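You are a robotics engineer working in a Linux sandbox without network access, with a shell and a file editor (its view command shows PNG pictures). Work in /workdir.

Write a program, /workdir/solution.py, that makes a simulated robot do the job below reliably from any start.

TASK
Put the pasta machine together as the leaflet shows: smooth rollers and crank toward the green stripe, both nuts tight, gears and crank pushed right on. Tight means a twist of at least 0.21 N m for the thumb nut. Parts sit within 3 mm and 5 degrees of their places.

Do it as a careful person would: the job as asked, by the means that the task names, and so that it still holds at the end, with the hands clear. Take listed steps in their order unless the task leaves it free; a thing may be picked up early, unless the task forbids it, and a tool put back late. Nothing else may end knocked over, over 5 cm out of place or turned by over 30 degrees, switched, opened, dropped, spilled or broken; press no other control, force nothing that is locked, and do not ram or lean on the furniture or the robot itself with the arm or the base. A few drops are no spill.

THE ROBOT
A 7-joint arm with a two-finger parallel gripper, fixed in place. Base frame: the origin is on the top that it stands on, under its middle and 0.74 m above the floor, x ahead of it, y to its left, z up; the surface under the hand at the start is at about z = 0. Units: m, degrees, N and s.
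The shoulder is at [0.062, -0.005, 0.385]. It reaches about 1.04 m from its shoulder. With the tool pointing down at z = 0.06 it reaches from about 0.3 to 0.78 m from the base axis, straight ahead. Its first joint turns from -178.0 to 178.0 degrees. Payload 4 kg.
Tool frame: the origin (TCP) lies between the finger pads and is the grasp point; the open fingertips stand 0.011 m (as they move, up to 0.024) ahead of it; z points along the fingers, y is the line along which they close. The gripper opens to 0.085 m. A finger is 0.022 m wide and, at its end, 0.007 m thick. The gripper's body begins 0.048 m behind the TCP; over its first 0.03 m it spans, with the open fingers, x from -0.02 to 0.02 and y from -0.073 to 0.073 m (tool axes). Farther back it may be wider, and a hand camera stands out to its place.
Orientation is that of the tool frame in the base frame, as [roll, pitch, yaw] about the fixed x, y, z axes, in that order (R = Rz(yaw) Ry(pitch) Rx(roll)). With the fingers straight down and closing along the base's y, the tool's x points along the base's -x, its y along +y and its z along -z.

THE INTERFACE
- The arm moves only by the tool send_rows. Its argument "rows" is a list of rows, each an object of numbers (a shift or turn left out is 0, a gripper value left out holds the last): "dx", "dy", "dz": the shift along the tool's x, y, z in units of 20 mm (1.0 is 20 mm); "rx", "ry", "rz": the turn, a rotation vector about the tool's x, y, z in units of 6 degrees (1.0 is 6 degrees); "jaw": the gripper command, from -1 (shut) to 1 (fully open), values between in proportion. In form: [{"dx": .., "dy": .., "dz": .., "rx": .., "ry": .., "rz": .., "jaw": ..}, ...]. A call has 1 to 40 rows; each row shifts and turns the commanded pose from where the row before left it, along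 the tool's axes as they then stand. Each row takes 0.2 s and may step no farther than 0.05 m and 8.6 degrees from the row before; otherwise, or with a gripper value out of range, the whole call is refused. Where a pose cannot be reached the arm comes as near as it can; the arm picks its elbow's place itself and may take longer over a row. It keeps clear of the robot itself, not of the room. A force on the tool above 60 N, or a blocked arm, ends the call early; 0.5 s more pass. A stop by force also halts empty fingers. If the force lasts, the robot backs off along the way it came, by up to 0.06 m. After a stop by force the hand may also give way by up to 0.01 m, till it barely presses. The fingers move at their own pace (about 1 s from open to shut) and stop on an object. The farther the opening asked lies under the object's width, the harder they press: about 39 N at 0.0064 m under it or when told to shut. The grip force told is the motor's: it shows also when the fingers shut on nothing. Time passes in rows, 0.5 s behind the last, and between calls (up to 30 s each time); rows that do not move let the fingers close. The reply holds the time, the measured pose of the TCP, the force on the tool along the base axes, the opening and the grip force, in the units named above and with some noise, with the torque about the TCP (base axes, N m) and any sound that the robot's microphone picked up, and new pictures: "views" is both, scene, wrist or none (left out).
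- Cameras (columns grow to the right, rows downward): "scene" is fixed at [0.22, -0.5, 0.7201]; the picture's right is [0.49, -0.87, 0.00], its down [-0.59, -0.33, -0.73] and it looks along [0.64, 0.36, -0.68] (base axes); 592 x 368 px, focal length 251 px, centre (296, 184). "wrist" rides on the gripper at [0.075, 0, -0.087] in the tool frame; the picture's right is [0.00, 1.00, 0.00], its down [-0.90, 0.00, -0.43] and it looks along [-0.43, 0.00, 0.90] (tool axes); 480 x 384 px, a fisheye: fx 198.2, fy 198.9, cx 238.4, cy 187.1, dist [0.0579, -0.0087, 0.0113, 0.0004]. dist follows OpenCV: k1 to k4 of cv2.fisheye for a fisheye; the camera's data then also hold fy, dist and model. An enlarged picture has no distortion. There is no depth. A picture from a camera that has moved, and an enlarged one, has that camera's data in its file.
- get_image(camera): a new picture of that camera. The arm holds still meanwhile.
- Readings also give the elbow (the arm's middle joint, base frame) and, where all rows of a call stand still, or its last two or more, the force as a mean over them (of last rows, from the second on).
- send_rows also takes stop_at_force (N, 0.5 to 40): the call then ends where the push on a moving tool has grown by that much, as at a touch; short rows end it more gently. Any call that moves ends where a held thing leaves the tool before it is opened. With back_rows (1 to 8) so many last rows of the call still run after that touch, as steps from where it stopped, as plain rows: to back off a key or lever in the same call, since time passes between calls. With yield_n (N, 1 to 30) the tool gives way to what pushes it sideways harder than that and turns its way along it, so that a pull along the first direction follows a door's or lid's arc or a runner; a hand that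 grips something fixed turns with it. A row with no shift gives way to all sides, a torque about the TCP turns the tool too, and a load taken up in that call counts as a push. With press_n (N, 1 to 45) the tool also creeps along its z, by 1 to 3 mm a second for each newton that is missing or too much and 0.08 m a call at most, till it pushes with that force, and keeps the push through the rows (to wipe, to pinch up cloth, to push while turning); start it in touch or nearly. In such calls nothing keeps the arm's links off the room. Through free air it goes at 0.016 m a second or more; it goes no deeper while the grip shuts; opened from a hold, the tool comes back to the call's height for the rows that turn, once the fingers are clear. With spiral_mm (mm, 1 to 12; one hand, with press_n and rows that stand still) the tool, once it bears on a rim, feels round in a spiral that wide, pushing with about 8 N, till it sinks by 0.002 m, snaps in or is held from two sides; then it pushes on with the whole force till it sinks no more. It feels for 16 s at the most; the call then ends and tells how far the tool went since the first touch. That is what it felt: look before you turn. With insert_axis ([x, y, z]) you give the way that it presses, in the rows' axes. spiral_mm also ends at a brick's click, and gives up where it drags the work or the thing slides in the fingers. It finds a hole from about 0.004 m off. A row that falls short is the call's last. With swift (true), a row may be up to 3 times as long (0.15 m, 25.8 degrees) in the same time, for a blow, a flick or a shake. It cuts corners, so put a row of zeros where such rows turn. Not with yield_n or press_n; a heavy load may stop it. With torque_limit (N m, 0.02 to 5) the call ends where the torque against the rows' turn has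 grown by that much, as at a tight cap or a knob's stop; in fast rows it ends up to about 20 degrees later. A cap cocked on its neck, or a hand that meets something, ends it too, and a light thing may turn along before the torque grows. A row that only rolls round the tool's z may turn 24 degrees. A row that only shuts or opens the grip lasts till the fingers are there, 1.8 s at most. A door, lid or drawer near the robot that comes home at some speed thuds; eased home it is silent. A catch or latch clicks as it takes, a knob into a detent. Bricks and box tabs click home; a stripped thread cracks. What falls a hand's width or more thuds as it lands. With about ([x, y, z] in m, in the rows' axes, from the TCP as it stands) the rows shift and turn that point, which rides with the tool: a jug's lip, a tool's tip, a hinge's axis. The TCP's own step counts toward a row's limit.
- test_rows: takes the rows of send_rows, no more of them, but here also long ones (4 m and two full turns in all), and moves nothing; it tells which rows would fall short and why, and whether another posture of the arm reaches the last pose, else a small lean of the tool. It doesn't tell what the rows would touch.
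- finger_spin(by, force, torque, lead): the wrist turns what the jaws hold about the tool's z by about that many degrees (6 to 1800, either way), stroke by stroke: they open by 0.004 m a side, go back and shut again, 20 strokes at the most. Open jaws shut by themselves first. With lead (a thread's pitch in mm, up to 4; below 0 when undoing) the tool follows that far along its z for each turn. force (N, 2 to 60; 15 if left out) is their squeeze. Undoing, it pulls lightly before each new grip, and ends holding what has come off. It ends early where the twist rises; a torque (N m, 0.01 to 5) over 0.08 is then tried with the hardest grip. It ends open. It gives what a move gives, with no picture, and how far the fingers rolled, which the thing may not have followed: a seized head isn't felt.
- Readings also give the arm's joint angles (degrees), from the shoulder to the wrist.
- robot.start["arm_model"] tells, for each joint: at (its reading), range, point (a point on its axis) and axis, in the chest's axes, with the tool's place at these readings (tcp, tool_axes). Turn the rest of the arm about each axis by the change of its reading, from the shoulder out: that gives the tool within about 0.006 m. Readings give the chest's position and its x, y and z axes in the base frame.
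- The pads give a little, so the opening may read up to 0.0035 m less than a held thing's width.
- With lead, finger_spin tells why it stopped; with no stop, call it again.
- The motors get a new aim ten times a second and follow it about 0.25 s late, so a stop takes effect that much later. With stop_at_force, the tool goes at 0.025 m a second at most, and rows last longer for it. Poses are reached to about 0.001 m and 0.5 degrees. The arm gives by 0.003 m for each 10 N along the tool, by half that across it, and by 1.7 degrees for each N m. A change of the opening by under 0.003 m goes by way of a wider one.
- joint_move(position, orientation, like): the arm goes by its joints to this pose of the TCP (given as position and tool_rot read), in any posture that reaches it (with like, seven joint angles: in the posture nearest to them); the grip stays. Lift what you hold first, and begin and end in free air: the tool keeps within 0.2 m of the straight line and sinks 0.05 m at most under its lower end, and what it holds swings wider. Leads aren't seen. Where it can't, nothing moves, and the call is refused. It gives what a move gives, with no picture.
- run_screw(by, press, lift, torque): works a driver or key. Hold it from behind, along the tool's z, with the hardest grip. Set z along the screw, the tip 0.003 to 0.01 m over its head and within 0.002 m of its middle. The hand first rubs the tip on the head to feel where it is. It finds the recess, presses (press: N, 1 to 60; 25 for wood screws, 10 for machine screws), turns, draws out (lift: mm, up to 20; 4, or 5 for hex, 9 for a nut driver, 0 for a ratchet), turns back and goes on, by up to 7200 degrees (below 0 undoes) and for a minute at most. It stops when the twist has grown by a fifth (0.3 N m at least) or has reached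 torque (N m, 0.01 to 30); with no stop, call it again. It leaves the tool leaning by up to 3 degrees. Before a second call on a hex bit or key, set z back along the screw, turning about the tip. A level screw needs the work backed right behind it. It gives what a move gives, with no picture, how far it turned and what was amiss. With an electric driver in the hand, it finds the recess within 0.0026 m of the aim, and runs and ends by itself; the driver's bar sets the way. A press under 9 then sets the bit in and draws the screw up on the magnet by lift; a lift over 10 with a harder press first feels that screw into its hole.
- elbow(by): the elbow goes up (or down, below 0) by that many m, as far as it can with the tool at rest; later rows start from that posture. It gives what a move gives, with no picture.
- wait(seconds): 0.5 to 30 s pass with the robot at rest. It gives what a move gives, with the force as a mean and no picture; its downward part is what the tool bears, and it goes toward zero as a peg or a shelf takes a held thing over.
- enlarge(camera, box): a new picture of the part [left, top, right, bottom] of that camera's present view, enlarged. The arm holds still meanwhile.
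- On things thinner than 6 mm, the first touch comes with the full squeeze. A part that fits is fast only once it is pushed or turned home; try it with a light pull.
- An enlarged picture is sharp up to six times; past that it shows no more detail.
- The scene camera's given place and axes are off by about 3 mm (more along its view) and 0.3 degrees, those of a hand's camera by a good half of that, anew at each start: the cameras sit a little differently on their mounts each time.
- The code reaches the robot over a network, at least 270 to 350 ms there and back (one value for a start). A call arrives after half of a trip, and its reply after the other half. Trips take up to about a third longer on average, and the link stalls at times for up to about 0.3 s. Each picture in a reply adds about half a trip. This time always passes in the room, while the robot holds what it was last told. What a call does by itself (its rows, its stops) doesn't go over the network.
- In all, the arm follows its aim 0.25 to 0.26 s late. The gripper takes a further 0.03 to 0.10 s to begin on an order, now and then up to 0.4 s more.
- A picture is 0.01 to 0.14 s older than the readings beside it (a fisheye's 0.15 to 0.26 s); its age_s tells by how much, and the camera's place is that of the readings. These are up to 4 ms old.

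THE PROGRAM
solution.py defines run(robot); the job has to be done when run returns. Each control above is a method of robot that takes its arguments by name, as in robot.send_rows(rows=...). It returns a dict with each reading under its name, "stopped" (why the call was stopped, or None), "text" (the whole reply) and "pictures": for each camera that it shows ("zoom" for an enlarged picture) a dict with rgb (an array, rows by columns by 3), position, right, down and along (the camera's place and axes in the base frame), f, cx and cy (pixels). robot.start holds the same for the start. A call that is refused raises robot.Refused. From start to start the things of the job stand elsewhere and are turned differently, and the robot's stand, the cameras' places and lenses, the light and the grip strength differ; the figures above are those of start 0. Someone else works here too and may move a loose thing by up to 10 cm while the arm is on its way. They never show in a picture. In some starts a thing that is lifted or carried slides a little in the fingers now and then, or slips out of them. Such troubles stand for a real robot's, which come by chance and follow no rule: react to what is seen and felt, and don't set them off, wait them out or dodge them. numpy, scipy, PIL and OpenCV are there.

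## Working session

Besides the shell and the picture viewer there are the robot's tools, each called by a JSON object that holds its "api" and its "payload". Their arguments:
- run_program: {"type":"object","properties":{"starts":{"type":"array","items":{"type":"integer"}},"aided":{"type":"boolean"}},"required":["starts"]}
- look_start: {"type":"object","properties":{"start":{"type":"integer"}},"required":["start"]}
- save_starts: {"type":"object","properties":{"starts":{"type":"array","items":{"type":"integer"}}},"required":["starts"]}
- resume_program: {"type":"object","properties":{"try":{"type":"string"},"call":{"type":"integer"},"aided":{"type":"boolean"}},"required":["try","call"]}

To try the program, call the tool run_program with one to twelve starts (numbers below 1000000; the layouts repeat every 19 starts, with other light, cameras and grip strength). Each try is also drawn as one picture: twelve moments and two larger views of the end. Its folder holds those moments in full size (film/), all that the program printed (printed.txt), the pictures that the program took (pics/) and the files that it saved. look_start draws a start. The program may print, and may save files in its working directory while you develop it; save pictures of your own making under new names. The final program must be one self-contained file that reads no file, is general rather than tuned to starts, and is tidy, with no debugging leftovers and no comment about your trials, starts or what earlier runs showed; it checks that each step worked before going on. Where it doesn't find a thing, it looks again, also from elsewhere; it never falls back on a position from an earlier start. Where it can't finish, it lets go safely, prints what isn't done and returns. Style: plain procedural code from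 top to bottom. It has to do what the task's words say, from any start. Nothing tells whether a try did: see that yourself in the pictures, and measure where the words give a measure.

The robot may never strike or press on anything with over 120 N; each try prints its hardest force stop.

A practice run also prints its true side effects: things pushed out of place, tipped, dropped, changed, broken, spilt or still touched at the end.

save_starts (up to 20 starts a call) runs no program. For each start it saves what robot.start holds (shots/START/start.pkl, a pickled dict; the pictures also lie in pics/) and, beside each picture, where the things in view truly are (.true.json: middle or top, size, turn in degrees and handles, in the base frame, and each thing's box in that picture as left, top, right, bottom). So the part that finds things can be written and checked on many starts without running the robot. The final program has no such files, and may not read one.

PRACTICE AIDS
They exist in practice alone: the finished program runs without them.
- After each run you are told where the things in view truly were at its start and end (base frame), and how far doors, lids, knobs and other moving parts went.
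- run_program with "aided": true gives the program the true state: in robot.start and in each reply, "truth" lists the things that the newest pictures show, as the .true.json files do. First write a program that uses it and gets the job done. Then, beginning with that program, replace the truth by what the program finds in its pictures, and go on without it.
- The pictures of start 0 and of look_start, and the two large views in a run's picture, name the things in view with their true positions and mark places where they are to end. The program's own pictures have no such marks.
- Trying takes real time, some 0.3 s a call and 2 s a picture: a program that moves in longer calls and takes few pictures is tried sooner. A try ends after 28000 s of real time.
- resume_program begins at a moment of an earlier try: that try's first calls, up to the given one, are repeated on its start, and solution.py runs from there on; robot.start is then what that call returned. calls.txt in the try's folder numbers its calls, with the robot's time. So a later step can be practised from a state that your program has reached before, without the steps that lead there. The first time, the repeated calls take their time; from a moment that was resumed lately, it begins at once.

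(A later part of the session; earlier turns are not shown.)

```bash
cd /workdir && cat src/g_survey.py
```

```text
# ---------------------------------------------------------------- finding the loose parts
# The pictures are spread out on a level plane and searched for each part's colour and outline.

CELL = 0.002
COUNTS = {"frame": 2, "chute": 1, "smooth": 2, "grooved": 2, "bar": 2, "tie": 1, "nut": 2, "gear": 4, "crank": 1,
          "leaflet": 1}
# For each kind: the level to look at, its patches (colour, x range, y range or colour, radius), the yaws to try.
LOOKS = {"frame": (120, [("red", (-9, 9), (-62, 62))], range(0, 180, 5)),
         "chute": (4, [("grey", (-64, 64), (-55, 55))], range(0, 180, 5)),
         "smooth": (12, [("metal", (-71, 71), (-12, 12)), ("metal", (-108, 108), (-4, 4))], range(0, 180, 3)),
         "grooved": (12, [("metal", (-108, 108), (-4, 4)), ("brass", (-71, 71), (-12, 12))], range(0, 180, 3)),
         "bar": (20, [("dark", (-8, 8), (-62, 62))], range(0, 180, 5)),
         "tie": (12, [("metal", (-94, 94), (-9, 9))], range(0, 180, 3)),
         "nut": (12, [("brass", 14), ("hole", 4)], [0]),
         "gear": (12, [("ivory", 11), ("hole", 4)], [0]),
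         "wheel": (20, [("ivory", (-7, 7), (-11, 11))], range(0, 180, 15)),
         "crank": (12, [("metal", (0, 28), (-10, 10)), ("metal", (23, 28), (10, 78)), ("any", (28, 78), (60, 80))],
                   range(0, 360, 6)),
         "crank over": (12, [("metal", (0, 28), (-10, 10)), ("metal", (23, 28), (-78, -10)), ("any", (28, 78), (-80, -60))],
                        range(0, 360, 6)),
         "leaflet": (4, [("metal", (-210, 210), (0, 40))], range(-20, 21, 2))}


def open_sight(view):
    """Where a view is not taken up by the hand, the robot's stand or the machine."""
    camera = camera_of(view)
    columns, rows = np.meshgrid(np.arange(0, view["rgb"].shape[1], 4) + 1.5, np.arange(0, view["rgb"].shape[0], 4) + 1.5)
    rays = np.dstack([(np.dstack([columns, rows]) - view["middle"]) / view["f"], np.ones_like(rows)]).reshape(-1, 3)
    far = apply(camera, 1.5 * unit(rays))
    blocked = behind_hand(view, far) | hidden(far, camera[:3, 3], [box_solid(b) for b in STAND], -0.002)
    for part in S["parts"]:
        if part["fitted"]:
            back = inv(part["pose"])
            blocked |= hidden(apply(back, far), apply(back, camera[:3, 3]), SHAPES[part["kind"]]["solids"], -0.003)
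    return cv2.resize(1 - blocked.reshape(rows.shape).astype(np.float32), view["rgb"].shape[1::-1]) > 0.99


def spread_out(views, sights, window, height):
    """The views as one picture of a level plane in the machine's axes, and where that was seen."""
    x, y = np.meshgrid(np.arange(*window[0], CELL), np.arange(*window[1], CELL))
    points = apply(S["table"], np.dstack([x, y, np.full_like(x, height)]))
    total, weights = np.zeros(x.shape + (3,)), np.zeros(x.shape)
    for view, sight in zip(views, sights):
        local = apply(inv(camera_of(view)), points)
        pixels = project(view, local)
        rim = cv2.distanceTransform(np.pad(sight[1:-1, 1:-1], 1).astype(np.uint8), cv2.DIST_L2, 3)
        steep = (camera_of(view)[2, 3] - height) / np.linalg.norm(local, axis=2)
        weight = np.clip(sample(rim, pixels) / 15, 0, 1) ** 2 * (local[..., 2] > 0.05) * steep**40
        total += weight[..., None] * sample(cv2.GaussianBlur(view["rgb"], (0, 0), 0.7), pixels)
        weights += weight
    return (total / (weights[..., None] + 1e-30)).astype(np.float32), weights > 1e-14


def ramp(value, low, high):
    return np.clip((value - low) / (high - low), 0, 1)


def colours(plan, seen):
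    """How well each spot fits each colour, judged against the wood round it."""
    r, g, b = np.moveaxis(np.log(plan + 6), 2, 0)
    tints = np.dstack([r - g, g - b, g])
    warm = seen & (r - b > 0.2) & (r - g < 0.45)
    if "wood" not in S:
        S["wood"] = np.median(tints[warm], axis=0)
    off = np.abs(tints - S["wood"])
    wood = (seen & (off[..., 0] < 0.09) & (off[..., 1] < 0.13)).astype(np.float32)
    share = cv2.blur(wood, (45, 45))[..., None]
    tints = tints - (cv2.blur(tints * wood[..., None], (45, 45)) + 0.01 * S["wood"]) / (share + 0.01)
    redder, yellower, lighter = np.moveaxis(tints * seen[..., None], 2, 0)
    red, grey = ramp(redder, 0.3, 0.6), ramp(-redder - yellower, 0.1, 0.3)
    dark = grey * ramp(-lighter, 0.35, 0.75)
    hole = ramp(cv2.blur(g, (9, 9)) - g, 0.05, 0.3)
    return {"red": red, "grey": grey, "dark": dark, "metal": grey - 0.6 * dark, "hole": hole, "any": np.ones_like(g),
            "brass": ramp(yellower, 0.15, 0.4) * ramp(yellower - redder, 0, 0.2),
            "ivory": ramp(-redder, 0.04, 0.12) * ramp(lighter, -0.35, -0.05)}


def layers_of(views, window):
    """For each level, the colours and the edges in a window of the table."""
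    layers = {"corner": np.array(window)[:, 0]}
    sights = [open_sight(view) for view in views]
    for level in (4, 12, 20, 120):
        plan, seen = spread_out(views, sights, window, level * MM)
        edges = edge_field(np.sqrt(plan + 4) * 10) * cv2.erode(seen * 1.0, np.ones((5, 5)))[..., None]
        layers[level] = dict(colours(plan, seen), straight=edges[..., 0], slanted=edges[..., 1], seen=seen)
    layers[120]["red"] *= layers[12]["red"]
    return layers


def stencils(patches, yaw, cell):
    """Weights for each colour (for it inside its patches, against it round the part) and for the outline."""
    half = int((max(np.hypot(np.abs(p[1]).max(), np.abs(p[-1]).max()) for p in patches) + 12) / cell)
    steps = np.arange(-half, half + 1) * cell
    x, y, _ = np.moveaxis(np.dstack(np.meshgrid(steps, steps, [0])) @ turn(Z, yaw)[:3, :3], 2, 0)
    inner, beyond = {}, np.full(x.shape, 1e3)
    for colour, *size in patches:
        if len(size) == 1:
            out = np.hypot(x, y) - size[0]
        else:
            out = np.maximum(np.maximum(size[0][0] - x, x - size[0][1]), np.maximum(size[1][0] - y, y - size[1][1]))
        inner = {name: np.minimum(weight, ramp(out, -1, 1)) for name, weight in inner.items()}
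        inner[colour] = np.maximum(inner.get(colour, 0), ramp(-out, -1, 1))
        beyond = np.minimum(beyond, out)
    rim = ramp(beyond, 1, 3) * ramp(-beyond, -11, -9)
    named = [name for name in inner if name != "any"]
    shares = np.sqrt([inner[name].sum() for name in named])
    tints = {name: share / shares.sum() * (inner[name] / inner[name].sum() - (name != "hole") * rim / rim.sum())
             for name, share in zip(named, shares)}
    gy, gx = np.gradient(ramp(beyond, -cell / 2, cell / 2))
    length = (gx * gx + gy * gy).sum()
    return tints, {"straight": (gx * gx - gy * gy) / length, "slanted": 2 * gx * gy / length}


def likeness(layers, kind, yaws):
    """For each spot of the window, how much it looks like the kind at its best yaw; that yaw; the spots' spacing."""
    level, patches, every_yaw = LOOKS[kind]
    coarse = len(every_yaw) > 1
    images = {name: (cv2.pyrDown(image) if coarse else cv2.GaussianBlur(image, (0, 0), 0.6))
              for name, image in ((name, image.astype(np.float32)) for name, image in layers[level].items())}
    best, best_yaw = np.zeros(images["seen"].shape), np.zeros(images["seen"].shape)
    for yaw in yaws:
        tint, edge = (sum(cv2.filter2D(images[name], -1, weights.astype(np.float32), borderType=cv2.BORDER_CONSTANT)
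                          for name, weights in group.items())
                      for group in stencils(patches, yaw, CELL / MM * (1 + coarse)))
        score = np.sqrt(np.clip(tint, 0, 1) * np.clip(edge + 0.15, 0, 1))
        best_yaw[score > best] = yaw
        best = np.maximum(best, score)
    return best, best_yaw, CELL * (1 + coarse)


def candidates(layers, kind):
    """The likeliest places of a kind in the window, as (score, kind, pose)."""
    best, best_yaw, cell = likeness(layers, kind, LOOKS[kind][2])
    found = []
    while best.max() > 0.3 and len(found) < 60:
        row, column = np.unravel_index(best.argmax(), best.shape)
        T = flat(*(layers["corner"] + cell * np.array([column, row])), best_yaw[row, column])
        found.append((best[row, column], kind, S["table"] @ T))
        cv2.circle(best, (int(column), int(row)), int(0.02 / cell), 0, -1)
    return found


def footprint(kind, T):
    """A part's boxes pressed flat on the table, to tell whether two things would be in one place."""
    boxes = np.array(SHAPES[kind]["boxes"][:1 if kind == "leaflet" else None])
    if T[2, 2] > 0.999:
        boxes[:, :, 2] = -T[2, 3], 0.02
    return placed(T, boxes)


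def family(kind):
    return {"wheel": "gear", "crank over": "crank"}.get(kind, kind)


def choose(found, wanted, present):
    """The best of the candidates that are wanted and lie where nothing else does."""
    taken = [footprint(part["kind"], part["pose"]) for part in present]
    chosen = []
    for score, kind, T in sorted(found, key=lambda item: (item[1] != "leaflet", -item[0])):
        if sum(family(part["kind"]) == family(kind) for part in chosen) < wanted.get(family(kind), 0):
            if clearance(footprint(kind, T), joined(taken)) > -0.004:
                chosen.append({"kind": kind, "pose": T, "score": score, "fitted": False, "astray": False})
                taken.append(footprint(kind, T))
    return chosen


def middle_of(part):
    corners = corners_of(SHAPES[part["kind"]], part["pose"])
    return (corners.min(0) + corners.max(0)) / 2


def others_than(part):
    near = [other for other in S["parts"] if np.linalg.norm(other["pose"][:2, 3] - part["pose"][:2, 3]) < 0.25]
    return [other for other in near if other is not part and other is not S["held"]]


def level_moves(part):
    """The twists, in a part's own axes, that slide it and turn it as on a table."""
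    moves = ON_TABLE[:2] if part["kind"] in ("nut", "gear") else ON_TABLE
    return (moves.reshape(-1, 3) @ part["pose"][:3, :3]).reshape(-1, 6) if part["astray"] else moves


def refine(part, views):
    """Fit a part on the table to views from afar; returns the share of its edges that they show."""
    shape, others, free = SHAPES[part["kind"]], others_than(part), level_moves(part)
    starts = [part["pose"]] + [part["pose"] @ turn(Z, 90)] * (part["kind"] == "chute")
    if len(free) == 3:
        reach = 0.012 if part["kind"] == "chute" else 0.006
        ranges = span(reach, 0.002), span(reach, 0.002), span(0.06, 0.015)
        starts = [slide_to_edges(shape, T, views, ranges, free, others, 1.5)[0] for T in starts]
    part["pose"], share = max((fit(shape, T, views, free, others, (4, 3, 2, 2)) for T in starts), key=lambda result: result[1])
    return share


def views_of(part, views):
    """The two views that look most steeply down on a part."""
    middle = middle_of(part)
    showing = [view for view in views if inside(view, project(view, apply(inv(camera_of(view)), middle)), 10)]
    return sorted(showing, key=lambda view: unit(middle - camera_of(view)[:3, 3])[2])[:2]


def look_at_table(spot, half, height=0.44, name="survey"):
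    """A picture from above of the table round a spot, or None where the hand cannot get over it."""
    out = spot[:2] - SHOULDER[:2]
    for nearest in (0.32, 0.4):
        for swing in (0, -15, 15):
            aim = SHOULDER * [1, 1, 0] + apply(turn(Z, swing), np.r_[unit(out), 0]) * max(np.linalg.norm(out), nearest)
            T = look_from(aim, height, height - 0.12)
            if T is not None:
                travel(T)
                around = np.arange(12) * np.pi / 6
                return photograph(spot + half * np.c_[np.cos(around), np.sin(around), 0 * around], name)
    return None


def take_stock(views):
    """Replace the list of the things that lie properly on the table by what the views show; returns their colours."""
    kept = [part for part in S["parts"] if part["fitted"] or part["astray"]]
    wanted = {kind: count - sum(family(part["kind"]) == kind for part in kept) for kind, count in COUNTS.items()}
    layers = layers_of(views, ((-0.62, 0.62), (-0.3, 0.34)))
    loose = choose([item for kind in LOOKS if wanted[family(kind)] for item in candidates(layers, kind)], wanted, kept)
    S["parts"] = kept + loose
    for part in loose:
        if part["kind"] != "leaflet":
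            refine(part, views_of(part, views))
    return layers


def survey(offset=0.0):
    """Look over the whole table and list what lies on it; returns its colours."""
    set_gap(0.085)
    spots = [(x, -0.15) for x in (-0.39, -0.13, 0.13, 0.39)] + [(x, 0.13) for x in (0.39, 0.13, -0.13, -0.39)]
    views = [look_at_table(apply(S["table"], (x + offset, y + offset / 2, 0)), 0.2) for x, y in spots]
    return take_stock([view for view in views if view is not None])


def still_there(layers, part):
    """Whether the colours and edges round a part's last known place show it there; true where that is out of sight."""
    T = inv(S["table"]) @ part["pose"]
    corners = apply(inv(S["table"]), corners_of(SHAPES[part["kind"]], part["pose"]))[:, :2]
    columns, rows = np.round((corners - layers["corner"]) / CELL).astype(int).T
    seen = layers[12]["seen"]
    if min(columns.min(), rows.min()) < 0 or columns.max() >= seen.shape[1] or rows.max() >= seen.shape[0]:
        return True
    if seen[rows, columns].mean() < 0.9:
        return True
    score, _, cell = likeness(layers, part["kind"], [heading(T)])
    column, row = np.round((T[:2, 3] - layers["corner"]) / cell).astype(int)
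    log("   still", part["kind"], "%.2f" % score[max(row - 1, 0):row + 2, max(column - 1, 0):column + 2].max())
    return score[max(row - 1, 0):row + 2, max(column - 1, 0):column + 2].max() > 0.33


def look_again(part):
    """Look down on a part and its neighbours and follow any that were moved; returns the view, or None if one is lost."""
    middle = middle_of(part) * [1, 1, 0]
    view = look_at_table(middle, 0.19, 0.38, "again")
    if view is None:
        return None
    x, y, _ = apply(inv(S["table"]), middle)
    layers = layers_of([view], ((x - 0.22, x + 0.22), (y - 0.22, y + 0.22)))
    near = [other for other in S["parts"] if not (other["fitted"] or other["astray"] or other["kind"] == "leaflet")
            and np.linalg.norm(middle_of(other)[:2] - middle[:2]) < 0.15]
    for other in near:
        in_the_open = not any(hidden(apply(inv(o["pose"]), [middle_of(other)]), apply(inv(o["pose"]), camera_of(view)[:3, 3]),
                                     SHAPES[o["kind"]]["solids"], -0.012)[0] for o in others_than(other))
        if (other is part or in_the_open) and not still_there(layers, other):
            found = choose(candidates(layers, other["kind"]), {family(other["kind"]): 1}, [o for o in S["parts"] if o is not other])
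            log("   moved", other["kind"], [(f["score"], fmt(f["pose"])) for f in found])
            if not found or found[0]["score"] < 0.42:
                return None
            other["pose"] = found[0]["pose"]
            refine(other, [view])
    return view
```

```bash
cd /workdir && cat src/g_zstray.py
```

```text
# ---------------------------------------------------------------- finding a part that has fallen, however it lies
# Its colour in several views marks the cells of space that it may fill. Poses climb toward those cells,
# and the best of them are fitted to the edges.

VOXEL = 0.003
RANDOM = np.random.default_rng(0)
TINTS = {"frame": "red", "chute": "grey", "smooth": "metal", "grooved": "brass", "bar": "dark", "tie": "metal",
         "nut": "brass", "gear": "ivory", "crank": "metal"}
TABLE_TOP = box((-590, 590), (-255, 380), (-30, 0))
# The turns that bring each side of a part up, leaving out those that look like another.
UPRIGHT, OVER, ON_X, ON_Y = np.eye(4), turn(X, 180), turn(Y, -90), turn(X, 90)
SIDES = {"frame": [UPRIGHT, ON_X, ON_Y, OVER], "chute": [UPRIGHT], "smooth": [UPRIGHT, ON_X], "grooved": [UPRIGHT, ON_X],
         "bar": [UPRIGHT, OVER, ON_X, ON_Y], "tie": [UPRIGHT, ON_Y, ON_X], "nut": [UPRIGHT, ON_X], "gear": [UPRIGHT, ON_X],
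         "crank": [UPRIGHT, OVER, ON_X, OVER @ ON_X, ON_Y, OVER @ ON_Y]}


def views_round(spot, half):
    """Pictures of the space round a spot from above and from the sides that the hand can get to."""
    out = spot[:2] - SHOULDER[:2]
    aims = [np.r_[SHOULDER[:2] + unit(out) * far, spot[2]] for far in (np.linalg.norm(out), np.clip(np.linalg.norm(out), 0.38, 0.7))]
    above = next((T for aim in aims for far in (0.3, 0.36, 0.42) if (T := look_from(aim, far, 0.25)) is not None), None)
    block = corners_of({"boxes": [np.outer([-half, half], [1, 1, 0.4])]}, shift(*spot))
    views = []
    for move in [] if above is None else ((0, 0), (0, -0.17), (0.15, 0), (0, 0.17), (-0.1, 0)):
        for share in (1, 0.6):
            T = lifted(shift(*above[:2, :2] @ move * share) @ above, 0.001)
            if joints_for(T) is not None and clearance(moving_boxes(T, S["gap"]), obstacles()) > 0.022:
                travel(T)
                views.append(photograph(block, "round"))
                break
    return views


def signs_of(kind, view):
    """For every other pixel, how much speaks for (up to 1) or against a part of the kind, and how far off the known things are."""
    rgb = cv2.resize(view["rgb"], None, fx=0.5, fy=0.5, interpolation=cv2.INTER_AREA).astype(np.float32)
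    tint = np.clip(colours(rgb, np.ones(rgb.shape[:2], bool))[TINTS[kind]], 0, 1).ravel()
    pixels = np.indices(rgb.shape[:2])[::-1].reshape(2, -1).T * 2 + 0.5
    camera = camera_of(view)
    ends = apply(camera, unit(np.c_[(pixels - view["middle"]) / view["f"], np.ones(len(pixels))]))

    def depths(T, solids, grown):
        eye = apply(inv(T), camera[:3, 3])
        return first_hit(eye, apply(inv(T), ends) - eye, solids, -grown)

    doubtful = np.isinf(depths(S["table"], [box_solid(TABLE_TOP)], 0)) | np.isfinite(depths(np.eye(4), map(box_solid, STAND), 0.005))
    layers = [np.where(behind_hand(view, ends), 0, 2.0)]
    for part in S["parts"]:
        shape = SHAPES[part["kind"]]
        pieces = [[solid] for solid in shape["solids"]] if shape["rods"] else [shape["solids"]]
        layers += [depths(part["pose"], solids, 0.002) for solids in pieces]
        if part["kind"] == "leaflet":
            doubtful |= np.isfinite(depths(part["pose"], map(box_solid, shape["boxes"]), 0.01))
    nearest = np.argmin(layers, axis=0)
    doubtful |= (nearest > 0) & (np.bincount(nearest, tint) > 0.3 * np.bincount(nearest))[nearest]
    signs = np.minimum(2.5 * tint - 1, np.where(doubtful, 0.1, 1))
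    return [image.reshape(rgb.shape[:2]).astype(np.float32) for image in (signs, np.min(layers, axis=0))]


def within(points, shape, shrink):
    return np.any([np.all(points @ normals.T < offsets - shrink, axis=-1) for normals, offsets in shape["solids"]], axis=0)


def carve(kind, views, corner, size):
    """For each cell of a block of space, how likely a part of the kind fills it, and how high it is over what could bear it."""
    points = corner + VOXEL * np.moveaxis(np.indices(size), 0, -1)
    filled = np.zeros(size, np.float32)
    for view in views:
        signs, depth = signs_of(kind, view)
        local = apply(inv(camera_of(view)), points.reshape(size[0], -1, 3))
        pixels = project(view, local)
        seen = inside(view, pixels) & (np.linalg.norm(local, axis=2) < sample(depth, pixels / 2 - 0.25) + 0.003)
        filled += (sample(signs, pixels / 2 - 0.25) * seen).reshape(size) / len(views)
    solid = points[..., 2] < -0.001
    for part in S["parts"]:
        if part["kind"] != "leaflet":
            corners = corners_of(SHAPES[part["kind"]], part["pose"])
            low, high = (np.clip((end - corner) / VOXEL, 0, size).astype(int) for end in (corners.min(0), corners.max(0) + VOXEL))
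            block = tuple(map(slice, low, high))
            solid[block] |= within(apply(inv(part["pose"]), points[block]), SHAPES[part["kind"]], 0.001)
    levels = np.arange(size[2])
    ground = np.maximum.accumulate(maximum_filter(solid, (5, 5, 1)) * levels, axis=2)
    return {"filled": filled, "blurred": gaussian_filter(filled, 1.2), "solid": solid, "height": VOXEL * (levels - ground), "corner": corner}


def body_points(kind, shrink):
    corners = corners_of(SHAPES[kind], np.eye(4))
    points = RANDOM.uniform(corners.min(0), corners.max(0), (30000, 3))
    return points[within(points, SHAPES[kind], shrink)]


@functools.cache
def probes(kind):
    """Points spread through the body of a part, and the weight that each has for its colour."""
    points = body_points(kind, 0.001)
    chosen, far = [], np.full(len(points), np.inf)
    for _ in range(90):
        chosen.append(points[far.argmax()])
        far = np.minimum(far, np.linalg.norm(points - chosen[-1], axis=1))
    low, high = {"grooved": (-0.071, 0.071), "crank": (0.021, 0.028)}.get(kind, (-1, 1))
    coloured = np.array([low < point[0] < high for point in chosen])
    return np.array(chosen), coloured / coloured.sum()


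def merit(kind, space, poses, grid="filled"):
    """For each pose, how well the part lies in likely cells, out of other things and on something that bears it."""
    points, weights = probes(kind)
    cells = np.rint((apply_each(poses, points) - space["corner"]) / VOXEL).astype(int)
    cells = np.ravel_multi_index(np.moveaxis(cells, -1, 0), space[grid].shape, mode="clip")
    floating = np.maximum(space["height"].ravel()[cells].min(-1) - 0.007, 0)
    return space[grid].ravel()[cells] @ weights - 3 * space["solid"].ravel()[cells].mean(-1) - 12 * floating


def climb(kind, poses, rate, stride, rounds):
    """Shake each pose about the part's middle and keep the moves that rate higher; returns the poses, best first."""
    middle = probes(kind)[0].mean(0)
    squares = (probes(kind)[0] - middle) ** 2
    sizes = stride / np.r_[1, 1, 1, np.sqrt(squares.sum(1)[:, None] - squares).max(0)]
    scores = rate(poses)
    for _ in range(rounds):
        moved = poses @ shift(*middle) @ twists(sizes * RANDOM.uniform(-1, 1, (len(poses), 6)) ** 3) @ shift(*-middle)
        tried = rate(moved)
        poses, scores = np.where((tried > scores)[:, None, None], moved, poses), np.maximum(tried, scores)
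    return poses[np.argsort(-scores)]


def guesses_by_colour(kind, space, side, count=900):
    """The two poses that fill the likeliest cells with a given side of the part more or less up."""
    points, weights = probes(kind)
    odds = np.maximum(space["blurred"], 0).ravel().astype(float) ** 3 + 1e-15
    cells = np.stack(np.unravel_index(RANDOM.choice(len(odds), count, p=odds / odds.sum()), space["blurred"].shape), 1)
    poses = twists(np.c_[space["corner"] + VOXEL * cells, RANDOM.uniform(-1, 1, (count, 3)) * [0.25, 0.25, np.pi]]) @ side
    poses = poses @ twists(np.c_[-points[RANDOM.choice(len(points), count, p=weights)], np.zeros((count, 3))])
    for grid, stride, kept in (("blurred", 0.024, 300), ("blurred", 0.012, 120), ("filled", 0.006, 120), ("filled", 0.003, 120)):
        poses = climb(kind, poses, lambda P: merit(kind, space, P, grid) - (P[:, 2, :3] @ side[2, :3] < 0.6), stride, 35)[:kept]
    middle = shift(*apply(poses[0], weights @ points))
    return [poses[0], middle @ turn(Z, 180) @ inv(middle) @ poses[0]] + [T for T in poses if unlike(kind, T, poses[0]) > 0.008][:1]


def unlike(kind, A, B):
    """How far a part is from one pose in another, not counting turns that leave it looking the same."""
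    if kind in ("smooth", "grooved", "wheel"):
        marks = [(side * (0.007 if kind == "wheel" else 0.108), 0, 0.012) for side in (-1, 1)]
    elif kind in ("nut", "gear"):
        marks = [(0, 0, -0.007), (0, 0, 0.021)]
    else:
        marks = corners_of(SHAPES[kind], np.eye(4))
    return np.linalg.norm(apply(A, marks)[:, None] - apply(B, marks), axis=2).min(1).max()


def turned_in_place(kind, T, turned):
    middle = shift(*middle_of({"kind": kind, "pose": np.eye(4)}))
    return T @ middle @ turned @ inv(middle)


def levelled(kind, T, side=UPRIGHT, keep=np.zeros(3)):
    """A pose turned till the side is up, or as nearly so as an axis of the part allows that is kept as it lies."""
    up = unit(T[2, :3] - keep * (T[2, :3] @ keep) + 1e-9)
    return turned_in_place(kind, T, pose([0, 0, 0], Rotation.align_vectors([up], [side[2, :3]])[0].as_matrix()))


def distinct(kind, poses):
    chosen = []
    for T in poses:
        if all(unlike(kind, T, other) > 0.003 for other in chosen):
            chosen.append(T)
    return chosen


def find_fallen(kind, views, spot):
    """Search the views for a part near a spot; returns its likeliest pose and the share of its edges that they show."""
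    space = carve(kind, views, np.r_[spot[:2] - 0.2, -0.006], (134, 134, 74))
    length = np.eye(3)[np.ptp(probes(kind)[0], axis=0).argmax()]
    starts = []
    for side in SIDES[kind]:
        for T in guesses_by_colour(kind, space, side):
            starts += [T, levelled(kind, T, side)] + [levelled(kind, T, side, length)] * int(abs(length @ side[2, :3]) < 0.5)
    for stride, blur, count, kept in ((0.012, 3, 40, 6), (0.008, 2, 100, 4)):
        rated = []
        for T in distinct(kind, starts):
            matches = edges_to_match(SHAPES[kind], T, views, others_than({"pose": T}), blur, 70)

            def rate(poses):
                return contrast(matches, poses) + 0.15 * merit(kind, space, poses)

            best = climb(kind, np.tile(T, (count, 1, 1)), rate, stride, 40)[:1]
            rated.append((rate(best)[0], best[0]))
        starts = [T for score, T in sorted(rated, key=lambda item: -item[0])[:kept]]
    fits = [fit_close(kind, T, views, np.eye(6), others_than({"pose": T}), 0.004) for T in starts]
    merits = merit(kind, space, np.array([T for T, share in fits]))
    for (T, share), m in zip(fits, merits): log("    found", kind, fmt(inv(S["machine"]) @ T), "share %.2f merit %.2f" % (share, m))
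    T, share = fits[np.argmax([share * max(0.2 + m, 0) ** 0.4 for (T, share), m in zip(fits, merits)])]
    return T, share * (merit(kind, space, T[None])[0] > 0.03)


def as_it_lies(kind, T):
    """A loose part at a pose, with the upper of its alike sides as its top; it is astray unless it lies level on the table."""
    T, kind = T @ OTHER_WAY_UP.get(kind, UPRIGHT), family(kind)
    if kind in ("smooth", "grooved"):
        T = levelled(kind, T, keep=X)
    elif kind in ("tie", "nut", "gear") and T[2, 2] < 0:
        T = turned_in_place(kind, T, OVER)
    options = [(kind, T)]
    if kind == "gear":
        options.append(("wheel", levelled("wheel", T @ inv(ON_RIM), keep=X)))
    elif kind == "crank":
        options.append(("crank over", T @ CRANK_OVER))
    for name, found in options:
        level = levelled(name, found)
        level = flat(*level[:2, 3], heading(level))
        if np.abs(corners_of(SHAPES[name], level) - corners_of(SHAPES[name], found)).max() < 0.0045:
            return {"kind": name, "pose": level, "fitted": False, "astray": False}
    return {"kind": kind, "pose": T, "fitted": False, "astray": True}


def search(kind, spot):
    """Look from all sides for a part that may lie anyhow near a spot, and list it; returns whether it was found."""
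    set_gap(0.085)
    spot = np.r_[spot[:2], 0.05]
    for half, enough in ((0.15, 0.45), (0.03 + np.abs(probes(kind)[0] - probes(kind)[0].mean(0)).max() / 2, 0.62)):
        views = views_round(spot, half)
        T, share = find_fallen(kind, views, spot) if len(views) > 2 else (None, 0)
        if share < enough:
            return False
        spot = middle_of({"kind": kind, "pose": T})
    S["parts"].append(dict(as_it_lies(kind, T), fresh=True))
    log("  FOUND", S["parts"][-1]["kind"], S["parts"][-1]["astray"], fmt(inv(S["machine"]) @ S["parts"][-1]["pose"]))
    return True


def odd_spots(layers, kind):
    """Up to three spots of the table that show a kind's colour where no listed part lies."""
    tint = np.clip(layers[12][TINTS[kind]], 0, 1)
    spots = np.dstack([layers["corner"] + CELL * np.moveaxis(np.indices(tint.shape)[::-1], 0, -1), np.zeros(tint.shape)])
    on_top = np.all((spots > TABLE_TOP[0] + 0.01) & (spots < TABLE_TOP[1] + 0.001), axis=2)
    spots = apply(S["table"], spots)
    tint = gaussian_filter(tint * on_top * (room_on_table(spots, obstacles()) > 0.012), 4)
    peaks = (tint == maximum_filter(tint, 61)) & (tint > 0.15)
    return list(spots[peaks][np.argsort(-tint[peaks])][:3])


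def loose_parts(kind):
    return [part for part in S["parts"] if family(part["kind"]) == family(kind) and not part["fitted"]]


def forget(part):
    S["parts"] = [other for other in S["parts"] if other is not part]
    return middle_of(part)


def in_sight(part):
    """Look at a part anew; returns whether it was seen well."""
    if part["astray"]:
        return part.pop("fresh", False)
    view = look_again(part)
    return view is not None and refine(part, [view]) > 0.35


def find_again(kind, spots):
    """Look for a part that is missing from the list: round the spots, then over the whole table and the machine."""
    kind = family(kind)
    if any(search(kind, spot) for spot in spots):
        return
    for offset in (0.0, 0.04):
        layers = survey(offset)
        spots = [forget(part) for part in loose_parts(kind) if not part["astray"] and not in_sight(part)]
        if sum(family(part["kind"]) == kind for part in S["parts"]) == COUNTS[kind]:
            return
        round_machine = [apply(S["machine"], (0.1 * side, -2 * offset, 0)) for side in (-1, 1)]
        if any(search(kind, spot) for spot in spots + odd_spots(layers, kind) + round_machine):
            return
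    raise Trouble("a %s was not found" % NAMES[kind])
```

```bash
cd /workdir && cat src/h_plan.py
```

```text
# ---------------------------------------------------------------- choosing how to hold a part
# A grasp is the tool's pose in the part's axes, with the width held and a cost.
# It tilts about the line along which the fingers close, and leans across that line.

TILTS = (0, 10, -10, 20, -20, 30, -30, 38, -38, 45, -45, 52, -52)
BACK, OPEN, FLOOR = 0.06, 0.008, 1.6
BOTH_WAYS = (np.eye(4), turn(Z, 180))
PAD = np.stack(np.meshgrid(span(0.011, 0.001), [0], np.arange(-0.03, 0.0005, 0.001)), -1).reshape(-1, 3)


def grasp(cost, width, tip):
    return {"cost": cost, "width": width * MM, "pose": tip @ shift(z=-fingertip(width * MM))}


def pinch(cost, width, x, y, yaw, tilt, low, high, lean=0):
    """A grasp on two flat sides, with the pads bearing between two heights round x, y (mm)."""
    G = turn(Z, yaw) @ turn(X, lean) @ DOWN @ turn(Y, tilt)
    pad = apply(G, PAD)
    rise = low * MM - pad[:, 2].min() + abs(G[2, 1]) * ((width * MM + OPEN) / 2 + 0.007)
    bearing = pad[pad[:, 2] + rise <= max(high * MM, pad[:, 2].min() + rise)].mean(0)
    return [grasp(cost + abs(tilt) + 4 * abs(lean), width, shift(x * MM - bearing[0], y * MM - bearing[1], rise) @ G)]


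def clasp(cost, width, x, y, yaw, tilt, past, lean=0):
    """A grasp on something round that lies along x, with the fingertips about so many mm past its axis, if there is one."""
    radius = width / 2 * MM
    G = turn(Z, yaw) @ DOWN @ turn(Y, tilt)
    pad = apply(G, PAD)
    slant = 0.008 * abs(G[0, 2])
    deep = min(past * MM + slant, radius - FLOOR * MM - (radius + OPEN / 2 + 0.007) * abs(np.sin(np.radians(lean))))
    if deep < 0.0035 + slant / 2:
        return []
    rise = -deep - pad[:, 2].min()
    bearing = pad[np.abs(pad[:, 2] + rise) < 0.001].mean(0)
    tip = shift(x * MM, y * MM, radius) @ turn(X, lean) @ shift(-bearing[0], 0, rise) @ G
    return [grasp(cost + abs(tilt) + abs(lean), width, tip)]


def tipping(cost, yaw, tilt):
    """A slanting grasp on a gear that keeps the fingers off the table, lying as well as on its rim."""
    G = DOWN @ turn(Y, tilt)
    sine, cosine = np.abs(G[[0, 2], 2])
    tip = shift(np.sign(G[0, 2]) * (12 - FLOOR - 11 * cosine) * MM, 0, (FLOOR + 11 * sine) * MM)
    return dict(grasp(cost, 24, turn(Z, yaw) @ tip @ G), lying=ON_RIM @ turn(Z, 180 * (G[0, 2] < 0) - yaw))


def by_cost(ways):
    return sorted(ways, key=lambda way: way["cost"])


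def grasps(kind):
    """The ways to hold a part so that it can be fitted, the cheapest first."""
    ways = []
    for tilt in TILTS:
        for yaw in (0, 180):
            if kind == "frame":
                ways += pinch(0, 16, 0, 0, yaw + 90, tilt, 100, 124) + pinch(8, 16, 0, 0, yaw + 90, tilt, 108, 124)
            elif kind == "bar":
                ways += pinch(0, 16, 0, 0, yaw + 90, tilt, 14.8, 22.5)
            elif kind == "tie":
                ways += pinch(0, 18, 0, 0, yaw, tilt, FLOOR, 10)
            elif kind == "chute":
                for x in (0, -12, 12, -24, 24):
                    ways += pinch(abs(x), 12, x, 0, yaw, tilt, 47, 62)
            elif kind in ("smooth", "grooved"):
                for lean in (0, -9, 9):
                    ways += clasp(0, 24, 0, 0, yaw, tilt, 6, lean) + clasp(2, 24, 0, 0, yaw, tilt, 4, lean)
            elif kind == "nut" and tilt == 0:
                for more in range(0, 180, 18):
                    ways += pinch(0, 27.7, 0, 0, yaw + more, tilt, 3, 14)
            elif kind == "wheel" and tilt == 0:
                ways += clasp(0, 24, -11.5, 0, yaw, 0, 5) + clasp(0, 24, 11.5, 0, yaw, 0, 5)
            elif family(kind) == "crank" and (-tilt if yaw else tilt) in (0, 10, 20):
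                ways += clasp(0 if tilt else 18, 20, 60, 70 if kind == "crank" else -70, yaw, tilt, 6)
    return by_cost(ways)


def shifting_grasps(kind):
    """All the ways to hold a part that only has to go to another spot of the table."""
    sides = {"tie": (18, 0, 1.3, 10), "bar": (16, 90, 10, 22.5), "frame": (16, 90, 100, 124)}
    ways = grasps(kind)
    for tilt in TILTS:
        for yaw in (0, 180):
            if kind in sides:
                width, turned, low, high = sides[kind]
                for lean in (6, -6, 11, -11):
                    ways += pinch(40, width, 0, 0, yaw + turned, tilt, low, high, lean)
            elif kind in ("nut", "gear"):
                for more in range(0, 180, 18):
                    ways += pinch(0, 27.7 if kind == "nut" else 24, 0, 0, yaw + more, tilt, FLOOR, 14)
            elif kind == "wheel":
                ways += clasp(0, 24, 0, 0, yaw, tilt, 6) + pinch(5, 14, 0, 0, yaw + 90, tilt, 6, 22)
            elif family(kind) == "crank":
                side = 1 if kind == "crank" else -1
                for y in (25, 35, 45):
                    ways += pinch(abs(y - 35) / 3, 5, 25.5, side * y, yaw + 90, tilt, 4, 16.5)
                for x, y in ((5, 0), (10, 0), (48, 70), (64, 70)):
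                    ways += clasp(5, 20, x, side * y, yaw, tilt, 6)
            elif kind in ("smooth", "grooved"):
                for x, lean in ((-25, 0), (25, 0), (0, 14), (0, -14)):
                    ways += clasp(20, 24, x, 0, yaw, tilt, 6, lean)
    return by_cost(ways)


# Where a part that lies anyhow can be held: width, closing line, the axis that it is round about (if any), region.
ROLLER_SITES = [(24, Y, X, box((-45, 45), (0, 0), (12, 12)))]
SITES = {"frame": [(16, X, None, box((0, 0), (-62, 62), (18, 124))), (24, Y, None, box((-7, 7), (0, 0), (35, 75)))],
         "chute": [(12, Y, None, box((-40, 40), (0, 0), (48, 60)))], "smooth": ROLLER_SITES, "grooved": ROLLER_SITES,
         "bar": [(16, X, None, box((0, 0), (-50, 50), (14, 22)))]
         + [(32.6, Y, None, box((-9, 9), (y, y), (-2, 12))) for y in (-34.5, 34.5)],
         "tie": [(18, Y, None, box((-60, 60), (0, 0), (1, 9))), (10, Z, None, box((-60, 60), (-7, 7), (5, 5)))],
         "nut": [(27.7, Y, Z, box((0, 0), (0, 0), (2, 12))), (14, Z, None, box((-12, 12), (-12, 12), (7, 7)))],
         "gear": [(24, Y, Z, box((0, 0), (0, 0), (2, 12))), (14, Z, None, box((-10, 10), (-10, 10), (7, 7)))],
         "crank": [(5, X, None, box((25.5, 25.5), (15, 55), (5, 15))), (13, Z, None, box((25.5, 25.5), (15, 55), (10, 10))),
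                   (20, Y, X, box((36, 74), (70, 70), (10, 10))), (20, Y, X, box((4, 18), (0, 0), (10, 10)))]}


def ways_to_rest(kind):
    """The kinds as which a part can be laid on the table, the most useful first, each with the poses that it may have."""
    either_side = [UPRIGHT, turned_in_place(kind, UPRIGHT, OVER)]
    if kind in ("smooth", "grooved"):
        return [(kind, [turned_in_place(kind, UPRIGHT, turn(X, roll)) for roll in range(-60, 61, 10)])]
    if kind == "gear":
        return [("wheel", [ON_RIM @ turn(Z, spin) for spin in range(0, 360, 10)]), (kind, either_side)]
    if kind == "bar":
        return [(kind, [UPRIGHT]), (kind, [shift(z=0.008) @ turn(Y, side) @ shift(z=-0.011) for side in (-90, 90)])]
    if kind == "crank":
        return [(kind, [UPRIGHT]), ("crank over", [CRANK_OVER])]
    if kind == "tie":
        return [(kind, either_side), (kind, [shift(z=0.0104) @ turn(X, roll) @ shift(z=-0.005) for roll in (-45, 45, -135, 135)])]
    return [(kind, either_side if kind == "nut" else [UPRIGHT])]


def holds_from_any_side(part, rests):
    """Grasps on a part that lies anyhow, each with a pose in which it can be laid down, the cheapest first."""
    kind, shape = part["kind"], SHAPES[part["kind"]]
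    body = np.vstack([body_points(kind, 0)[:1500], outline(shape, Z, 0.0015)[0]])
    holds = []
    for _ in range(40000):
        width, closing, axis, region = SITES[kind][RANDOM.integers(len(SITES[kind]))]
        rest = rests[RANDOM.integers(len(rests))]
        spin, swing, aside, deep = RANDOM.uniform([0, 0, -0.007, 0.0035], [360, 360, 0.007, 0.011])
        tip = pose(RANDOM.uniform(*region), (UPRIGHT if axis is None else turn(axis, spin))[:3, :3] @ np.roll(np.eye(3), closing.argmax() - 1, 0))
        tip = tip @ turn(Y, swing) @ shift(aside, 0, deep)
        slants = np.degrees(np.arccos(np.clip([-T[2] @ tip[:, 2] for T in (part["pose"], rest)], -1, 1)))
        if slants.max() > 56:
            continue
        way = grasp(slants.sum() / 2, width, tip)
        fingers = np.array(finger_boxes(way["width"] + OPEN))
        higher = max(FLOOR * MM - corners_of({"boxes": fingers}, rest @ way["pose"])[:, 2].min(), 0)
        bearing = np.all([within(apply(tip, PAD + Y * side * (width / 2 - 1.2) * MM), shape, 0) for side in (-1, 1)], axis=0)
        if higher > 0.012 or bearing.sum() < 18:
            continue
        points = apply(inv(way["pose"]), body)[:, None]
        if np.all((points > fingers[:, 0] - 0.0007) & (points < fingers[:, 1] + 0.0007), axis=2).any():
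            continue
        lever = np.linalg.norm(apply(tip, PAD[bearing].mean(0)) - body[:1500].mean(0))
        cost = way["cost"] + 2500 / bearing.sum() + 700 * lever + 4000 * higher
        holds += [dict(way, cost=cost, pose=way["pose"] @ turned, lying=shift(z=higher) @ rest) for turned in BOTH_WAYS]
        if len(holds) > 1500:
            break
    return by_cost(holds)


def astride_fin():
    """Poses and openings with which the fingers stand loosely on both sides of the chute's fin, the least slanting first."""
    for lean in (0, 15, -15, 22, -22, 29, -29, 36, -36):
        gap, slope = 0.024 + abs(lean) * 0.0002, np.radians(lean)
        for tilt in (0, 15, -15, 30, -30):
            height = 0.044 + gap / 2 * abs(np.sin(slope)) + 0.011 * abs(np.sin(np.radians(tilt)))
            for yaw in (0, 180):
                tip = shift(0, 0.006 * np.tan(slope), height) @ turn(X, lean) @ turn(Z, yaw) @ DOWN @ turn(Y, tilt)
                yield tip @ shift(z=-fingertip(gap)), gap


def room_for(poses, gap, world):
    """The least clearance of the empty hand at the poses, or -1 where the arm cannot take one of them."""
    if any(joints_for(T) is None for T in poses):
        return -1
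    room = 0.04
    for T in poses:
        room = min(room, clearance(moving_boxes(T, gap, False), world))
        if room < 0.001:
            break
    return room


def room_to_pick(kind, place, way, world):
    T = place @ way["pose"]
    way_in = [T, T @ shift(z=-0.015), T @ shift(z=-0.035), T @ shift(z=-BACK), shift(z=0.025) @ T]
    room = room_for(way_in, way["width"] + OPEN, world)
    if room < 0.001 or "lying" in way or family(kind) not in ("chute", "crank"):
        return room
    return min(room, clearance(placed(T, hand_boxes(way["width"] + OPEN)), placed(place, SHAPES[kind]["boxes"])))


def room_to_put(goal, hold, world):
    T = goal["pose"] @ hold.get("lying", np.eye(4)) @ hold["pose"]
    way = [shift(*(goal["entry"] * k)) @ T for k in (1, 0.5, 0.15, 0)] + [shift(*move) @ T for move in goal.get("onward", [])[::3]]
    return room_for(way + [way[-1] @ shift(z=-0.02), way[-1] @ shift(z=-0.04)], hold["width"] + 0.006, world)


def best_way(part, ways, goals):
    """The cheapest grasp and goal with room at both ends, or None."""
    world = obstacles(part)
    pairs = sorted((way["cost"] + goal["cost"], i, j) for i, way in enumerate(ways) for j, goal in enumerate(goals))
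    at_pick, best = {}, None
    for cost, i, j in pairs:
        if best is not None and cost >= best[0]:
            break
        if i not in at_pick:
            at_pick[i] = room_to_pick(part["kind"], part["pose"], ways[i], world)
        if at_pick[i] < 0.001:
            continue
        room = room_to_put(goals[j], ways[i], world)
        if room >= 0.001:
            ends = part["pose"], goals[j]["pose"] @ ways[i].get("lying", np.eye(4))
            first, last = (joints_for(T @ ways[i]["pose"]) for T in ends)
            cost += max(0.003 - min(room, at_pick[i]), 0) * 2000 + max(abs(first[6]), abs(last[6]), 130) / 8 - 130 / 8
            if best is None or cost < best[0]:
                best = cost, ways[i], dict(goals[j], pose=ends[1], spot=goals[j]["pose"])
    return None if best is None else best[1:]


def can_pick(kind, place, ways, world):
    return any(room_to_pick(kind, place, way, world) >= 0.001 for way in ways)


def suited(kind, goals, world):
    """The cheaper grasps with which a part can be brought to one of the goals."""
    ways = []
    for way in grasps(kind):
        if ways and way["cost"] > ways[0]["cost"] + 25:
            break
        if any(room_to_put(goal, way, world) >= 0.001 for goal in goals):
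            ways.append(way)
    return ways


def goal_at(x, y, z, turned, entry, cost=0.0):
    """A place on the machine (mm, its axes) and the way back out of it, from where the part is brought in."""
    return {"pose": S["machine"] @ shift(x * MM, y * MM, z * MM) @ turned, "cost": cost,
            "entry": S["machine"][:3, :3] @ np.array(entry) * MM}


def room_on_table(points, world):
    """How far each point of the table is from the nearest thing and from the table's front edge."""
    room = apply(inv(S["table"]), points)[..., 1] + 0.245
    for middle, axes, half in zip(*world):
        if middle[2] > 0:
            beyond = np.abs((points - middle * [1, 1, 0]) @ axes.T) - half
            room = np.minimum(room, np.linalg.norm(np.maximum(beyond, 0), axis=-1))
    return room


def way_to_free_spot(part, holds, kind, ways, world):
    """One of the holds, and a goal on the open table from which the part, then of that kind, can be taken in one of the ways."""
    around = obstacles(part)
    holds = [hold for hold in holds if room_to_pick(part["kind"], part["pose"], hold, around) >= 0.001]
    near = part["pose"][:3, 3]
    x, y = np.meshgrid(span(0.55, 0.005), span(0.3, 0.005))
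    room = room_on_table(apply(S["table"], np.dstack([x, y, 0 * x])), world).astype(np.float32)
    rim = outline(SHAPES[kind], Z, 0.01)[0] * [1, 1, 0]
    spots = np.stack(np.meshgrid(span(0.44, 0.02), span(0.2, 0.02), [0]), -1).reshape(-1, 3)
    middles = apply(S["table"], spots)
    out = np.linalg.norm(middles[:, :2] - SHOULDER[:2], axis=1)
    options = []
    for yaw in range(0, 360, 30):
        points = spots[:, None] + apply(turn(Z, yaw), rim - rim.mean(0))
        least = sample(room, (points[..., :2] + [0.55, 0.3]) / 0.005).min(1)
        costs = 250 * np.maximum(0.07 - least, 0) + 40 * np.abs(out - 0.46) + 10 * np.linalg.norm(middles - near, axis=1)
        options += [(costs[i], yaw, i) for i in np.nonzero((least > 0.012) & (out > 0.26) & (out < 0.7))[0]]
    goals, tried = [], []
    for cost, yaw, i in sorted(options) if holds and ways else []:
        if len(goals) == 30 or len(tried) == 900:
            break
        if all(yaw != other or np.linalg.norm(spots[i] - spot) > 0.05 for other, spot in tried):
            tried.append((yaw, spots[i]))
            goal = {"pose": S["table"] @ flat(*spots[i, :2], yaw) @ shift(*-rim.mean(0)), "entry": Z * 0.03, "cost": cost}
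            if can_pick(kind, goal["pose"], ways, world) and any(room_to_put(goal, hold, around) >= 0.001 for hold in holds):
                goals.append(goal)
    return best_way(part, holds, goals)
```

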